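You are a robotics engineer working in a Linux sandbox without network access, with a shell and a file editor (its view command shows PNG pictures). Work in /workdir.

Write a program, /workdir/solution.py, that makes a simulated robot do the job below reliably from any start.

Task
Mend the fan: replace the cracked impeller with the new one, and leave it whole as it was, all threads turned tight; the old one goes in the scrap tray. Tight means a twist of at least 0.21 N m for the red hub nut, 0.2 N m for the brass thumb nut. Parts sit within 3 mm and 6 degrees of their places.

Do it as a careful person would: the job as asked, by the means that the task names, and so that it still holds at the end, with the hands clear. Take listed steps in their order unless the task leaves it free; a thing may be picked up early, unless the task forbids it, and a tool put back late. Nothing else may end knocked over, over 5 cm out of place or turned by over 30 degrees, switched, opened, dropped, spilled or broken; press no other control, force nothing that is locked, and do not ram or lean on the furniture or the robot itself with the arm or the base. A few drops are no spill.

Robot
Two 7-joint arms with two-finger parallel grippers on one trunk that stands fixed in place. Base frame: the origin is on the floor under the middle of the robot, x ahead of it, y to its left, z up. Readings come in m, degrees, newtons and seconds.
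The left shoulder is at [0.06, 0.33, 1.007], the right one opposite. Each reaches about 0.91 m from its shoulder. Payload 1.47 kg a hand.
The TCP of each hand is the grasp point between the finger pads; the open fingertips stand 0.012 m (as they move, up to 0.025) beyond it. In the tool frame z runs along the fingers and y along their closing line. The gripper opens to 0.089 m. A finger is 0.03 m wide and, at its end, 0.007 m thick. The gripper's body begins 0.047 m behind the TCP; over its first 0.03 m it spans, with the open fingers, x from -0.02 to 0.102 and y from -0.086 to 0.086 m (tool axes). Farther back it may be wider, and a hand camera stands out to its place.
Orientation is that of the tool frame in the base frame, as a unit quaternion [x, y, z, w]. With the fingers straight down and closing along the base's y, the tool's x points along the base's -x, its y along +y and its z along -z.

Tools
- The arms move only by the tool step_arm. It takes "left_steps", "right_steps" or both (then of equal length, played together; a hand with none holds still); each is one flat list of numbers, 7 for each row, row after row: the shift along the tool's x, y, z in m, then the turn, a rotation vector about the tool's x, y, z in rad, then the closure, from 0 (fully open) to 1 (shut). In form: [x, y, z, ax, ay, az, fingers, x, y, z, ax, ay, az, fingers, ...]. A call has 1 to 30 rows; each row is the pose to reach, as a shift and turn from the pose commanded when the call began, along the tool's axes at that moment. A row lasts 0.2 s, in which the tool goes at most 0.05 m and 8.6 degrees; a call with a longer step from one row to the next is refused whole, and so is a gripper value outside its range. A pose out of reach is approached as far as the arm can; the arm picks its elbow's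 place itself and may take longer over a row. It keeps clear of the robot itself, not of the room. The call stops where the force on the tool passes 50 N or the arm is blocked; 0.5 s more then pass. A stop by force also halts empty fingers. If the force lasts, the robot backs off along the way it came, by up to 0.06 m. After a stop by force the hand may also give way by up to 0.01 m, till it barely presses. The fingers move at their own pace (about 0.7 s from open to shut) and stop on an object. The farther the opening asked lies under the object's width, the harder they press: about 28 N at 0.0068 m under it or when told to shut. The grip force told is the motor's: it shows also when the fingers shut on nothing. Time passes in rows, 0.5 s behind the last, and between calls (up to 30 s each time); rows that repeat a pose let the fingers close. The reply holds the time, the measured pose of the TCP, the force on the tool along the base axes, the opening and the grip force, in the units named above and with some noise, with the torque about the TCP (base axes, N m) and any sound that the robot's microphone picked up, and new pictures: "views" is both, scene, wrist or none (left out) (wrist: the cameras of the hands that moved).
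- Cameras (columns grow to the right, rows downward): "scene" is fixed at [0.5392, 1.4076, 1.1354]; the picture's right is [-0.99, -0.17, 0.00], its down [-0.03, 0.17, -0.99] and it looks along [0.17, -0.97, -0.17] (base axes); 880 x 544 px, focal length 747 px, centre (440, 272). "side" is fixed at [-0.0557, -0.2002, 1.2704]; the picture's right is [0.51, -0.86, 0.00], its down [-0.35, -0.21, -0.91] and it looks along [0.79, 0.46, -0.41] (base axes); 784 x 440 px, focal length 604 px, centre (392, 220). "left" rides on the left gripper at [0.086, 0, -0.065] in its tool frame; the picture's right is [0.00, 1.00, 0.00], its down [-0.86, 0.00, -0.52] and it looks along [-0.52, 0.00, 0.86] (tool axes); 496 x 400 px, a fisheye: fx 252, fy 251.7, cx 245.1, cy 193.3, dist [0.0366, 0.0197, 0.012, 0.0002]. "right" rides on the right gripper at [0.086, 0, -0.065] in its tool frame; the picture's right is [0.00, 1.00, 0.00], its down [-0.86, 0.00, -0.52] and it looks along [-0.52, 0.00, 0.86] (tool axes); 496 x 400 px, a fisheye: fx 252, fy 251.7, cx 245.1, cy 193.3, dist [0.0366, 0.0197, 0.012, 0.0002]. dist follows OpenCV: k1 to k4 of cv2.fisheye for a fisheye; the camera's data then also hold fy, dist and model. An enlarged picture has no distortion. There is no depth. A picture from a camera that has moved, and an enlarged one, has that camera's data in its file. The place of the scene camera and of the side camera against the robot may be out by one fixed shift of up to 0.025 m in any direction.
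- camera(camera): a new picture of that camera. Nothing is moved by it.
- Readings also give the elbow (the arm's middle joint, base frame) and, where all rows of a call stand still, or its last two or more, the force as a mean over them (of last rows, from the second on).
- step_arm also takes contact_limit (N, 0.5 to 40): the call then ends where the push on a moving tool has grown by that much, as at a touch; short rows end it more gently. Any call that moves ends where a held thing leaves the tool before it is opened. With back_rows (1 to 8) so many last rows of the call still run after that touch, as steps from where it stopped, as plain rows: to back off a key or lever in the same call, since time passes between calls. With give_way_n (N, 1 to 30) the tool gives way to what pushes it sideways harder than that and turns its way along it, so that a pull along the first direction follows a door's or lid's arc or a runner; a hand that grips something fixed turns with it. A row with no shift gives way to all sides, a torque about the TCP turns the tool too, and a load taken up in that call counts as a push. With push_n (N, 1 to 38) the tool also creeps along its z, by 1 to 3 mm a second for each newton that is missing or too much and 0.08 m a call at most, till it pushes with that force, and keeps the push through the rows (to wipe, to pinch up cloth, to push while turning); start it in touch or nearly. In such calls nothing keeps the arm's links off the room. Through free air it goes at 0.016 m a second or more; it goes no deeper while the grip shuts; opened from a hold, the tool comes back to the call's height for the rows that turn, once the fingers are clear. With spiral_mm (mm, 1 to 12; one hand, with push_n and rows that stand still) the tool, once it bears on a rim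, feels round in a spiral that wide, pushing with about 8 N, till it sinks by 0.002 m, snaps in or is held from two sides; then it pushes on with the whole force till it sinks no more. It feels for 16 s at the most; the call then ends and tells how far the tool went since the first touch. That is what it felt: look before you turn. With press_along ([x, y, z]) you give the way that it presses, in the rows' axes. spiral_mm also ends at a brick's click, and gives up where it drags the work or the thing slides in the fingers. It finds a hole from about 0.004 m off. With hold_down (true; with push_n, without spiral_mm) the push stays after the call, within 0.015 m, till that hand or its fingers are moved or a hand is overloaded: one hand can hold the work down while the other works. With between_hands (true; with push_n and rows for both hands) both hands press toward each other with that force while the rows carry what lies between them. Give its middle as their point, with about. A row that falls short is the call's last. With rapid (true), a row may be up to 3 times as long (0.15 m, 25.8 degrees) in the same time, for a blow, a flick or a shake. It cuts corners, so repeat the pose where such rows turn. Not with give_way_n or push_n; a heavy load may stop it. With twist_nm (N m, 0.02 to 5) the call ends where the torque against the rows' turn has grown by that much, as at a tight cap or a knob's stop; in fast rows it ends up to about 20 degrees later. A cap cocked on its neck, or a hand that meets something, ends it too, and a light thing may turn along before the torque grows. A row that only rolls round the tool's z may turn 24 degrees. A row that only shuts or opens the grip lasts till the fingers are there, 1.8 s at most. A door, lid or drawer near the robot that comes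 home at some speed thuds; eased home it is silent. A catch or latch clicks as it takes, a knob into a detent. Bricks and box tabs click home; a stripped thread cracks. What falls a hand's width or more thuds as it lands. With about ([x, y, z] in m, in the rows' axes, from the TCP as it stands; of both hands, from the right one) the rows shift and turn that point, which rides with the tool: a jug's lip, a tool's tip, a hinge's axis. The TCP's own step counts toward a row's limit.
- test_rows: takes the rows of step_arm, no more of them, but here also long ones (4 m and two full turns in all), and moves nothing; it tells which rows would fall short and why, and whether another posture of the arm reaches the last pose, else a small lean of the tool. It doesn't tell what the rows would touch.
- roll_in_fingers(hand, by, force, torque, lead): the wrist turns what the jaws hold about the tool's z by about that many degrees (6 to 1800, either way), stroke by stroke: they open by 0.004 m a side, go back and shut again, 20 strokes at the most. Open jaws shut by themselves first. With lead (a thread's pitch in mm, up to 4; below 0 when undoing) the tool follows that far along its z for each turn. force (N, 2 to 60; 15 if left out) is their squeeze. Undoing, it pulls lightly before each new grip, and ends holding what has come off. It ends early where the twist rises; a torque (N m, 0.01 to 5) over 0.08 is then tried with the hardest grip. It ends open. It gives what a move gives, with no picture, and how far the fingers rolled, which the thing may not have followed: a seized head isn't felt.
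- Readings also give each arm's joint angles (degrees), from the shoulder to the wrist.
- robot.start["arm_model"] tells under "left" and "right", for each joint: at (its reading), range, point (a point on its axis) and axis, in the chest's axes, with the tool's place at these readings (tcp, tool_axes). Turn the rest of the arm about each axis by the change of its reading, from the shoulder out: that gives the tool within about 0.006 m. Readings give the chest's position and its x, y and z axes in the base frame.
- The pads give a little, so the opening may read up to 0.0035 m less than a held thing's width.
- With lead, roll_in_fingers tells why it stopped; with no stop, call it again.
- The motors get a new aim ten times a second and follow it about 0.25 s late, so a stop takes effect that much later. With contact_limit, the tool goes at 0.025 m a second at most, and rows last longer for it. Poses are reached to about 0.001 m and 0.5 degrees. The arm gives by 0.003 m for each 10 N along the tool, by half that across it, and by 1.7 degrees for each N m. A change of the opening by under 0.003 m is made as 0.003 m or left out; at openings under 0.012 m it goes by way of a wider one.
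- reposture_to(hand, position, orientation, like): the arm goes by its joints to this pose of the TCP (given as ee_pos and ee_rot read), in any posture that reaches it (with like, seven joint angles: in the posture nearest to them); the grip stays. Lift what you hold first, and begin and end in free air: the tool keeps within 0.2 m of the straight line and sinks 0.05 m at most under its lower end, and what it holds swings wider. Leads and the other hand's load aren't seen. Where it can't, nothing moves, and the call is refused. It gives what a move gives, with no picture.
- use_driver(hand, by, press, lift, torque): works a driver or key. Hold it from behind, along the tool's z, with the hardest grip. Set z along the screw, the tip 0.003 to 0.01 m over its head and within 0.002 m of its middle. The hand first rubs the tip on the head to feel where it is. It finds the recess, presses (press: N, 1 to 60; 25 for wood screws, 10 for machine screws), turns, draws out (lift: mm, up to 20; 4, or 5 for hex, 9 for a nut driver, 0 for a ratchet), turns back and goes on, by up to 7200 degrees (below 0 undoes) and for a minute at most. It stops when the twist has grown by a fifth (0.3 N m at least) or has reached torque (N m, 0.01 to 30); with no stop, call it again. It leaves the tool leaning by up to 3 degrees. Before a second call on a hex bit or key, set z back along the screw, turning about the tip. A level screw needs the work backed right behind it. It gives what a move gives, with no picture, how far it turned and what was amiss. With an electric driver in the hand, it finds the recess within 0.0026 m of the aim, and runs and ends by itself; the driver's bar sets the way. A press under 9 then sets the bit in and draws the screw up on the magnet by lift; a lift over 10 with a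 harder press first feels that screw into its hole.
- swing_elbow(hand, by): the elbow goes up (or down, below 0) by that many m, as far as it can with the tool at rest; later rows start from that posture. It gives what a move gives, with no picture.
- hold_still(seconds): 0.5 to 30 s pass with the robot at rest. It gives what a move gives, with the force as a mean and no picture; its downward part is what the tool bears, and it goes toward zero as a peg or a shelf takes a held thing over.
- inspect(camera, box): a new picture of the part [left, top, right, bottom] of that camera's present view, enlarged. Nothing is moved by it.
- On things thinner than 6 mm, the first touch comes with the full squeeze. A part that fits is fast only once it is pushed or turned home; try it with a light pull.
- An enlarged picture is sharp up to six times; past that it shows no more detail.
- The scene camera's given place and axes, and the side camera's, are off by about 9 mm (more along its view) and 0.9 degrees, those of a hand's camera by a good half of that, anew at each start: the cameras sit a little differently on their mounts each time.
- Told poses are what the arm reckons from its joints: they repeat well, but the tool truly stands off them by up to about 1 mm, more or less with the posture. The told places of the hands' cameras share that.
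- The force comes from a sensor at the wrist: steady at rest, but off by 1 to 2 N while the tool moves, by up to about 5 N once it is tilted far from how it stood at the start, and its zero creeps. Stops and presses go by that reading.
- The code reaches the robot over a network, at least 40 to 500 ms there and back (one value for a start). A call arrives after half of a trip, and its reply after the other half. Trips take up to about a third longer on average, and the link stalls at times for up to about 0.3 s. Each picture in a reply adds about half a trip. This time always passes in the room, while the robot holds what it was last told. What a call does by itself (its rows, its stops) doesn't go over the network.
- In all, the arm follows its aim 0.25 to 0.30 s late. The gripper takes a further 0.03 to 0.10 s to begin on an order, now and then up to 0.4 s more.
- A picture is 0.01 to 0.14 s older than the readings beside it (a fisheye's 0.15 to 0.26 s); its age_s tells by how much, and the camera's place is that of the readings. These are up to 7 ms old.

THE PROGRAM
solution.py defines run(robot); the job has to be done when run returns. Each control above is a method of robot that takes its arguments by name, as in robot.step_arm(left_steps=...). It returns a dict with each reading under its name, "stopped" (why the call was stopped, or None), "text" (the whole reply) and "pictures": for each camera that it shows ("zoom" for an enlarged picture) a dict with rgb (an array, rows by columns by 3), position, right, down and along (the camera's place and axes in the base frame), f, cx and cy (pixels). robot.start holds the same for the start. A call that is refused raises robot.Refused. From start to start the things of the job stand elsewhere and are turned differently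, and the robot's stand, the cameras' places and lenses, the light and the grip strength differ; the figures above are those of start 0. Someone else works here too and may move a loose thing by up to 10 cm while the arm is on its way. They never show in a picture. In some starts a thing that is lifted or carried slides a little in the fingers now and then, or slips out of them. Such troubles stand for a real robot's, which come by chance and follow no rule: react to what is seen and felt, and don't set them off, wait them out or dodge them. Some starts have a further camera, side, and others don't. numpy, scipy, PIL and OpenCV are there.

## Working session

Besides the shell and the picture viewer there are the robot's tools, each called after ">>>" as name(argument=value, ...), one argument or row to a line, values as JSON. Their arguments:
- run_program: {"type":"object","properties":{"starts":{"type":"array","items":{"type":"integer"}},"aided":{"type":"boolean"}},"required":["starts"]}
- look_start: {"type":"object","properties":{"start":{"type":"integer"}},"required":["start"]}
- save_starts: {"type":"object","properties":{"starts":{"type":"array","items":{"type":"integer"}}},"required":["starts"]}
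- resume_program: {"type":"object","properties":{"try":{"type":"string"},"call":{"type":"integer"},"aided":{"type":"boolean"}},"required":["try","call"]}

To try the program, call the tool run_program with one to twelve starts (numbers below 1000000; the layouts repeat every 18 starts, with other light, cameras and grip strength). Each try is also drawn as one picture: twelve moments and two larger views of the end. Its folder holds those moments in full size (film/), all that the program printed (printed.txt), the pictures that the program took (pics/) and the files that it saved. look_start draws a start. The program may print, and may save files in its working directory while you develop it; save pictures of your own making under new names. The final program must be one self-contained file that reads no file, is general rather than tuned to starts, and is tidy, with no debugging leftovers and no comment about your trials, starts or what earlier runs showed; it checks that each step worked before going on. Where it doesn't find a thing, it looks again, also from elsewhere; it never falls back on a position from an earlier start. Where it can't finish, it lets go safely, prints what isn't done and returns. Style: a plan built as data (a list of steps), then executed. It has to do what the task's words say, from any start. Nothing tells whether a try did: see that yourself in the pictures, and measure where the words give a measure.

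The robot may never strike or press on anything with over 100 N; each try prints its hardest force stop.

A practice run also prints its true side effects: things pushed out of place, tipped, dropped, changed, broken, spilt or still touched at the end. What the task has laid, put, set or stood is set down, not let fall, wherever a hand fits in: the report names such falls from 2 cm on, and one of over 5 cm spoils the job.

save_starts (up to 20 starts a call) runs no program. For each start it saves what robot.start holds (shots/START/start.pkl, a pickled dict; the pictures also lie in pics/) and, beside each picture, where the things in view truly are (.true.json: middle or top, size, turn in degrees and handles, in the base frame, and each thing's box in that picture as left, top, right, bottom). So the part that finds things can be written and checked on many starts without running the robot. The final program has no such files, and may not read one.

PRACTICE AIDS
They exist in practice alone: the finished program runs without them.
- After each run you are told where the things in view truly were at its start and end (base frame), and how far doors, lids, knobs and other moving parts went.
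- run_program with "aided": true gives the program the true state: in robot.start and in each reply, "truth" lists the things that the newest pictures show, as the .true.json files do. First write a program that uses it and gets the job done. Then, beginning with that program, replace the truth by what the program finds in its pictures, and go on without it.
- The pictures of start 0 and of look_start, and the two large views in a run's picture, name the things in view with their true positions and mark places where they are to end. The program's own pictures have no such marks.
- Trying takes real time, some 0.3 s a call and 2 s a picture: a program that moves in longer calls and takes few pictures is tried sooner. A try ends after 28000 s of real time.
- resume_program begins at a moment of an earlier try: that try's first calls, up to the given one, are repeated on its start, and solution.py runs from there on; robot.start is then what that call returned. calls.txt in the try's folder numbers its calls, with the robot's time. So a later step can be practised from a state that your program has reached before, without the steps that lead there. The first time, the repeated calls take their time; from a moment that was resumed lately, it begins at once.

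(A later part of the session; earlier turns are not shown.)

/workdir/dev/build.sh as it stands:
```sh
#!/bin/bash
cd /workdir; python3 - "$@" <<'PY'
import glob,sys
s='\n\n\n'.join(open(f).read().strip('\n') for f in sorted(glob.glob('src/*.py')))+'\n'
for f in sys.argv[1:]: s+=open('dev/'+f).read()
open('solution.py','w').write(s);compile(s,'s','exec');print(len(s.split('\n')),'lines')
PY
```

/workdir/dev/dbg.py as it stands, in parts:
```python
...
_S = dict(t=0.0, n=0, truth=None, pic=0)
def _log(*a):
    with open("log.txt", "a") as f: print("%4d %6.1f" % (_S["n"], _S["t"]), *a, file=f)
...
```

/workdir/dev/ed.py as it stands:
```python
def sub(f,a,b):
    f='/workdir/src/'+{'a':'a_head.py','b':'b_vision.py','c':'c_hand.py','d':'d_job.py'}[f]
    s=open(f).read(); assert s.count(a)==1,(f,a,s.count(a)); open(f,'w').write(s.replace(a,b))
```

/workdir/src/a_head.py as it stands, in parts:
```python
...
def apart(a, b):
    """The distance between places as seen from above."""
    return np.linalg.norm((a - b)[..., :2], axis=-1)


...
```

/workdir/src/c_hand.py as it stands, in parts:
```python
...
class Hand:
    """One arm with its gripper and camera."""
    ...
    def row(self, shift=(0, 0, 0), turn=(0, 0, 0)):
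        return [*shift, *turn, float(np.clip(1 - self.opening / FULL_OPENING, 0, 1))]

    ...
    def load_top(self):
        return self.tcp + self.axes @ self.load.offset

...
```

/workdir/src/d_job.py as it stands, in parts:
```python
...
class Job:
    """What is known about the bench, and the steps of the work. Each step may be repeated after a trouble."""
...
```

```bash
cd /workdir/dev && python3 - <<'EOF'
from ed import sub
sub('d','''        merit = np.minimum(room - part.kind.radius, 0.05) - 0.5 * strain - 0.1 * apart(self.grid, self.fan)
''','''        from_edge = np.minimum(self.grid[..., 0] - self.grid[self.bare][:, 0].min(), 0.18)
        merit = (np.minimum(room - part.kind.radius, 0.04) + 0.25 * from_edge - 0.5 * strain
                 - 0.1 * apart(self.grid, self.fan))
''')
sub('d','''        """The best place for a part to wait for a hand, or None: on the bare bench, in reach, with room round it."""
''','''        """The best place for a part to wait for a hand, or None: bare, in reach, roomy and back from the edge."""
''')
EOF
python3 spots2.py | cut -c1-200
```

```text
0 drawn [0. 0.] tray lean 27 18 left new 0 [('fir', 0.66, -30), ('sec', 0.52, 75), ('thi', 0.54, -69), ('gua', 0.66, 0), ('hub', 0.62, -49)]
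1 drawn [-0.05  0.01] tray lean 29 0 left new 2 [('fir', 0.66, -28), ('sec', 0.51, 76), ('thi', 0.66, -3), ('gua', 0.65, 0), ('hub', 0.6, -46)]
2 drawn [-0.03  0.01] tray lean 35 0 left new 0 [('fir', 0.67, -28), ('sec', 0.47, 89), ('thi', 0.59, -56), ('gua', 0.58, 0), ('hub', 0.44, 2)]
3 drawn [0. 0.] tray lean 12 3 left new 0 [('fir', 0.58, -36), ('sec', 0.55, 43), ('thi', 0.51, -55), ('gua', 0.7, -1), ('hub', 0.49, 62)]
4 drawn [-0.07  0.05] tray lean 0 0 left new 0 [('fir', 0.61, -41), ('sec', 0.51, 70), ('thi', 0.66, -12), ('gua', 0.65, -3), ('hub', 0.5, 3)]
5 drawn [0. 0.] tray lean 1 0 left new 0 [('fir', 0.55, -24), ('sec', 0.5, -41), ('thi', 0.55, 0), ('gua', 0.45, -4), ('hub', 0.33, 98)]
6 drawn [0. 0.] tray lean 3 0 left new 0 [('fir', 0.53, 47), ('sec', 0.56, -41), ('thi', 0.59, 17), ('gua', 0.68, 4), ('hub', 0.6, 3)]
7 drawn [-0.03  0.01] tray lean 22 3 left new 0 [('fir', 0.63, -34), ('sec', 0.65, 0), ('thi', 0.47, 91), ('gua', 0.58, 1), ('hub', 0.57, -53)]
8 drawn [0. 0.] tray lean 8 0 left new 0 [('fir', 0.45, -4), ('sec', 0.35, 111), ('thi', 0.62, -18), ('gua', 0.43, 3), ('hub', 0.39, 4)]
9 drawn [0. 0.] tray lean 19 0 left new 0 [('fir', 0.6, -28), ('sec', 0.52, -44), ('thi', 0.63, 4), ('gua', 0.53, -3), ('hub', 0.56, -35)]
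10 drawn [0. 0.] tray lean 0 0 left new 0 [('fir', 0.51, -47), ('sec', 0.34, 104), ('thi', 0.53, 4), ('gua', 0.44, -2), ('hub', 0.44, -67)]
11 drawn [0. 0.] tray lean 0 0 left new 0 [('fir', 0.57, 47), ('sec', 0.6, 2), ('thi', 0.54, -53), ('gua', 0.42, 2), ('hub', 0.44, -85)]
12 drawn [-0.08  0.04] tray lean 45 0 right new 10 [('fir', 0.51, 74), ('sec', 0.51, -2), ('thi', 0.53, 0), ('gua', 0.65, 0), ('hub', 0.45, 98), ('cra', 0.66, 11)]
13 drawn [-0.02  0.  ] tray lean 35 0 right new 0 [('fir', 0.45, 108), ('sec', 0.53, -83), ('thi', 0.42, 77), ('gua', 0.55, -3), ('hub', 0.41, 2), ('cra', 0.65, 8)]
14 drawn [0. 0.] tray lean 9 0 left new 0 [('fir', 0.69, -25), ('sec', 0.51, -71), ('thi', 0.41, 124), ('gua', 0.48, -3), ('hub', 0.44, -106)]
15 drawn [0. 0.] tray lean 12 0 left new 0 [('fir', 0.6, -48), ('sec', 0.47, 86), ('thi', 0.5, -78), ('gua', 0.58, -3), ('hub', 0.42, 112)]
16 drawn [-0.01  0.01] tray lean 18 0 left new 0 [('fir', 0.45, 113), ('sec', 0.58, -56), ('thi', 0.42, 82), ('gua', 0.53, -1), ('hub', 0.51, -78)]
17 drawn [0. 0.] tray lean 0 0 left new 0 [('fir', 0.52, -59), ('sec', 0.59, -40), ('thi', 0.46, -80), ('gua', 0.54, -4), ('hub', 0.56, 4)]
```

View /workdir/dev/view.png

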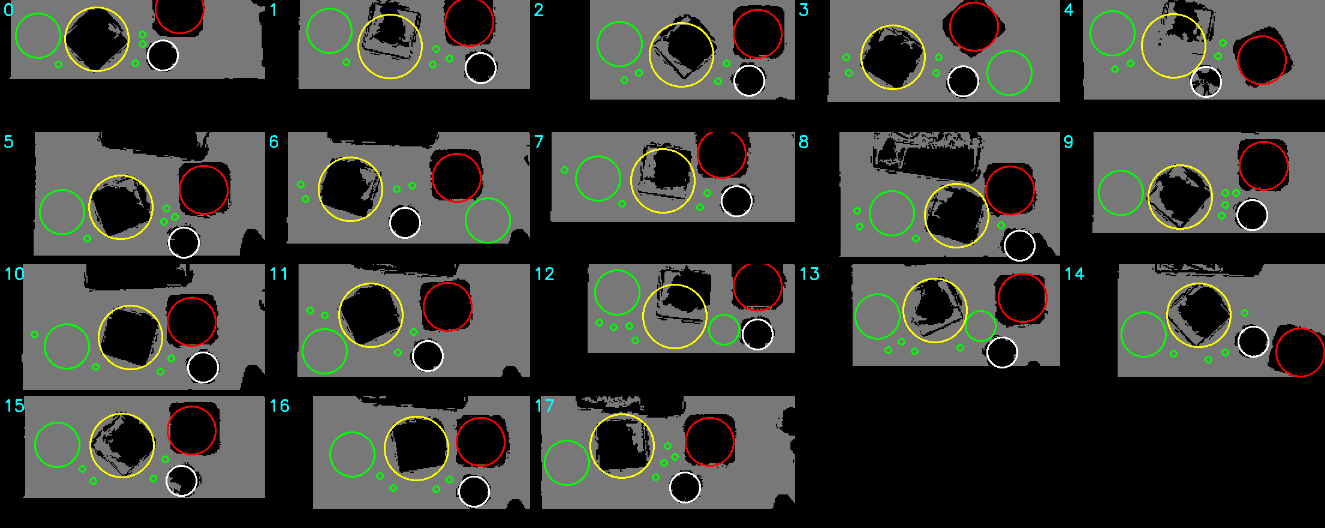

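```bash
cd /workdir/dev && python3 - <<'EOF'
from ed import sub
sub('d','''        from_edge = np.minimum(self.grid[..., 0] - self.grid[self.bare][:, 0].min(), 0.18)
        merit = (np.minimum(room - part.kind.radius, 0.04) + 0.25 * from_edge - 0.5 * strain
                 - 0.1 * apart(self.grid, self.fan))
''','''        merit = np.minimum(room - part.kind.radius, 0.04) - 0.5 * strain - 0.1 * apart(self.grid, self.fan)
        if part.kind.thread:        # a nut may roll
            merit += 0.25 * np.minimum(self.grid[..., 0] - self.grid[self.bare][:, 0].min(), 0.18)
''')
sub('d','''        """The best place for a part to wait for a hand, or None: bare, in reach, roomy and back from the edge."""
''','''        """The best place for a part to wait for a hand, or None: on the bare bench, in reach, with room round it."""
''')
sub('d','''(room > part.kind.radius + 0.005)''','''(room > max(part.kind.radius + 0.005, 0.04))''')
EOF
python3 spots2.py | cut -c1-200
```

```text
0 drawn [0. 0.] tray lean 27 18 left new 0 [('fir', 0.66, -30), ('sec', 0.54, -69), ('thi', 0.66, 0), ('gua', 0.6, -1), ('hub', 0.7, -4)]
1 drawn [-0.05  0.01] tray lean 29 0 left new 2 [('fir', 0.66, -28), ('sec', 0.51, 76), ('thi', 0.66, -3), ('gua', 0.65, 0), ('hub', 0.6, -46)]
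2 drawn [-0.03  0.01] tray lean 35 0 right new 0 [('fir', 0.67, -28), ('sec', 0.59, -56), ('thi', 0.46, 1), ('gua', 0.58, 0), ('hub', 0.45, -1), ('cra', 0.43, 42)]
3 drawn [0. 0.] tray lean 12 3 left new 0 [('fir', 0.58, -36), ('sec', 0.55, 43), ('thi', 0.51, -55), ('gua', 0.69, -2), ('hub', 0.49, 62)]
4 drawn [-0.07  0.05] tray lean 0 0 left new 0 [('fir', 0.61, -41), ('sec', 0.63, 42), ('thi', 0.65, -3), ('gua', 0.5, 3), ('hub', 0.66, -12)]
5 drawn [0. 0.] tray lean 1 0 left new 0 [('fir', 0.55, -24), ('sec', 0.5, -41), ('thi', 0.43, -60), ('gua', 0.39, 3), ('hub', 0.3, 123)]
6 drawn [0. 0.] tray lean 3 0 left new 0 [('fir', 0.53, 47), ('sec', 0.56, -41), ('thi', 0.59, 17), ('gua', 0.68, 4), ('hub', 0.6, 3)]
7 drawn [-0.03  0.01] tray lean 22 3 left new 0 [('fir', 0.63, -34), ('sec', 0.65, 0), ('thi', 0.47, 91), ('gua', 0.57, 0), ('hub', 0.57, -53)]
8 drawn [0. 0.] tray lean 8 0 left new 0 [('fir', 0.45, -4), ('sec', 0.35, 112), ('thi', 0.39, 3), ('gua', 0.42, 4), ('hub', 0.32, -2)]
9 drawn [0. 0.] tray lean 19 0 left new 0 [('fir', 0.6, -28), ('sec', 0.52, -44), ('thi', 0.67, 3), ('gua', 0.48, -4), ('hub', 0.71, 0)]
10 drawn [0. 0.] tray lean 0 0 left new 0 [('fir', 0.51, -47), ('sec', 0.34, 104), ('thi', 0.53, 4), ('gua', 0.44, -2), ('hub', 0.44, -67)]
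11 drawn [0. 0.] tray lean 0 0 left new 0 [('fir', 0.57, 47), ('sec', 0.6, 2), ('thi', 0.54, -53), ('gua', 0.42, 2), ('hub', 0.44, -85)]
12 drawn [-0.08  0.04] tray lean 45 0 right new 10 [('fir', 0.51, 74), ('sec', 0.51, -2), ('thi', 0.53, 0), ('gua', 0.65, 0), ('hub', 0.45, 98), ('cra', 0.65, 11)]
13 drawn [-0.02  0.  ] tray lean 35 0 right new 0 [('fir', 0.61, 51), ('sec', 0.66, -33), ('thi', 0.61, -4), ('gua', 0.46, -1), ('hub', 0.58, 1), ('cra', 0.53, -1)]
14 drawn [0. 0.] tray lean 9 0 left new 0 [('fir', 0.57, 61), ('sec', 0.56, 4), ('thi', 0.69, -25), ('gua', 0.42, -1), ('hub', 0.51, -71)]
15 drawn [0. 0.] tray lean 12 0 left new 0 [('fir', 0.6, -48), ('sec', 0.44, 98), ('thi', 0.5, -78), ('gua', 0.54, -4), ('hub', 0.4, 126)]
16 drawn [-0.01  0.01] tray lean 18 0 left new 0 [('fir', 0.45, 113), ('sec', 0.58, -56), ('thi', 0.42, 82), ('gua', 0.53, -1), ('hub', 0.51, -78)]
17 drawn [0. 0.] tray lean 0 0 left new 0 [('fir', 0.52, -59), ('sec', 0.59, -40), ('thi', 0.59, 41), ('gua', 0.46, 4), ('hub', 0.63, -3)]
```

View /workdir/dev/view.png

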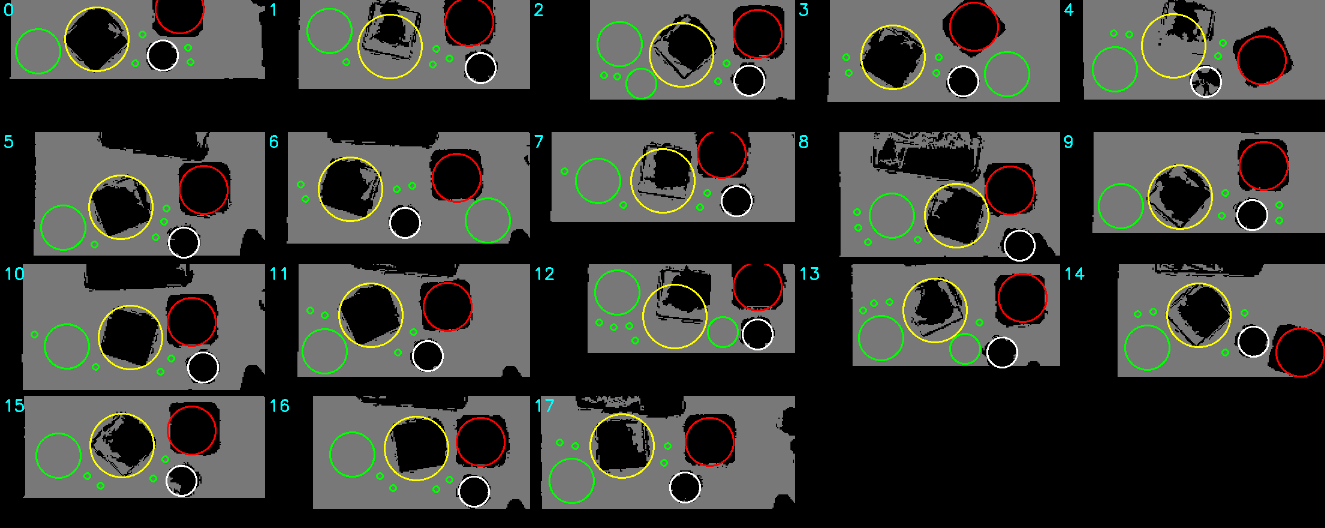

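```bash
cd /workdir/dev && python3 - <<'EOF'
from ed import sub
sub('d','''np.minimum(room - part.kind.radius, 0.04)''','''np.minimum(room - part.kind.radius, 0.05)''')
EOF
python3 spots2.py | cut -c1-200 | awk '{print $1, $0}' | sed -E 's/drawn.*lean//' | cut -c1-170
cat > stage.py <<'EOF'

# ---- staged drops: the fingers open at a random moment of a carry
_RNG = np.random.default_rng()
_HAZARD = dict(rate=1 / 45.0, only=None)      # per second of holding
_play = Hand.play
def _staged(self, rows, **feel):
    load = self.load
    if load and not _S.get("sliding") and "push_n" not in feel and np.abs(np.array(rows)[:, :3]).max() > 0.005:
        rate = _HAZARD["rate"] * (1.0 if self.tcp[2] > 0.83 or np.array(rows)[-1, 2] < -0.06 else 0.25)
        if _RNG.random() < rate * (0.2 * len(rows) + 0.7):
            k = int(_RNG.integers(len(rows)))
            rows = [list(r) for r in rows[:k + 2]]
            self.opening = load.part.kind.width + 0.008
            for r in rows[max(k - 1, 0):]: r[6] = self.row()[6]
            if len(rows) == 1: rows = rows * 2
            _play(self, rows)
            self.load, self.opening = None, 0.0
            _play(self, [self.row()] * 6)
            self.load = load
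            T = {}
            for cam in ("scene", self.side):
                for t in self.robot.camera(camera=cam).get("truth") or []:
                    if "foot_top_z" in t: T[(t["name"], *t["centre"])] = t
            key = dict(guard="fan guard").get(load.part.name, "thumb nut" if "thumb" in load.part.name else load.part.name)
            fan = [t for t in T.values() if t["name"] == "fan motor"]
            _log("STAGED", load.part.name, "from", self.load_top().round(3), "fan", fan and fan[0]["centre"][:2],
                 [(t["centre"][:2], t["foot_top_z"], t["tilt"]) for t in T.values() if key in t["name"]])
            return _play(self, [self.row()])
    return _play(self, rows, **feel)
Hand.play = _staged
_slide = Job.slide_fan
def _sl(self, *a):
    _S["sliding"] = True
    try: return _slide(self, *a)
    finally: _S["sliding"] = False
Job.slide_fan = _sl
_print = print
def print(*a):
    _log("PRINT", *a)
    if str(a[0]).startswith(("Not done", "The fan is", "Traceback")) or "Error" in str(a[0]): _print(str(a[0])[:600] if "Error" in str(a[0]) else str(a[0])[:60])
EOF
./build.sh dbg.py stage.py
```

```text
0 0  27 18 left new 0 [('fir', 0.66, -30), ('sec', 0.53, -79), ('thi', 0.66, 0), ('gua', 0.6, -1), ('hub', 0.7, -3)]
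1 1  29 0 left new 2 [('fir', 0.65, -28), ('sec', 0.5, 15), ('thi', 0.65, -1), ('gua', 0.65, 0), ('hub', 0.58, 3)]
2 2  35 0 right new 0 [('fir', 0.67, -28), ('sec', 0.58, -55), ('thi', 0.44, 4), ('gua', 0.58, 0), ('hub', 0.48, 0), ('cra', 0.43, 42)]
3 3  12 3 left new 0 [('fir', 0.58, -36), ('sec', 0.56, 42), ('thi', 0.48, 1), ('gua', 0.69, -2), ('hub', 0.51, -55)]
4 4  0 0 left new 0 [('fir', 0.64, 31), ('sec', 0.62, -41), ('thi', 0.66, -4), ('gua', 0.5, 3), ('hub', 0.65, 0)]
5 5  1 0 left new 0 [('fir', 0.54, -33), ('sec', 0.42, -60), ('thi', 0.64, -3), ('gua', 0.39, 3), ('hub', 0.3, 123)]
6 6  3 0 left new 0 [('fir', 0.56, 37), ('sec', 0.56, -31), ('thi', 0.49, 56), ('gua', 0.68, 4), ('hub', 0.6, 4)]
7 7  22 3 left new 0 [('fir', 0.62, -34), ('sec', 0.46, 91), ('thi', 0.65, -1), ('gua', 0.57, 0), ('hub', 0.55, -63)]
8 8  8 0 left new 0 [('fir', 0.34, 52), ('sec', 0.45, 3), ('thi', 0.37, 1), ('gua', 0.42, 2), ('hub', 0.31, -3)]
9 9  19 0 left new 0 [('fir', 0.61, -18), ('sec', 0.51, -44), ('thi', 0.69, 3), ('gua', 0.48, -4), ('hub', 0.71, -1)]
10 10  0 0 left new 0 [('fir', 0.49, -47), ('sec', 0.33, 44), ('thi', 0.42, -6), ('gua', 0.44, -3), ('hub', 0.53, 3)]
11 11  0 0 left new 0 [('fir', 0.57, 36), ('sec', 0.57, 0), ('thi', 0.54, -53), ('gua', 0.42, 2), ('hub', 0.42, -36)]
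12 12  45 0 right new 10 [('fir', 0.5, 14), ('sec', 0.5, -4), ('thi', 0.54, 0), ('gua', 0.65, 0), ('hub', 0.45, 98), ('cra', 0.65, 11)]
13 13  35 0 right new 0 [('fir', 0.62, 41), ('sec', 0.66, -32), ('thi', 0.61, 4), ('gua', 0.46, -1), ('hub', 0.58, 0), ('cra', 0.53, -1)]
14 14  9 0 left new 0 [('fir', 0.58, 0), ('sec', 0.57, 2), ('thi', 0.7, -15), ('gua', 0.42, -1), ('hub', 0.49, -21)]
15 15  12 0 left new 0 [('fir', 0.6, -48), ('sec', 0.48, -18), ('thi', 0.41, 51), ('gua', 0.5, 4), ('hub', 0.62, -1)]
16 16  18 0 left new 0 [('fir', 0.47, 39), ('sec', 0.42, 68), ('thi', 0.43, 1), ('gua', 0.58, -1), ('hub', 0.52, -16)]
17 17  0 0 left new 0 [('fir', 0.55, -48), ('sec', 0.61, 31), ('thi', 0.62, 4), ('gua', 0.46, 4), ('hub', 0.61, -30)]
1336 lines
```

```bash
cd /workdir/dev && echo 'ATTEMPTS = 3' >> stage.py && ./build.sh dbg.py stage.py
```

```text
1337 lines
```

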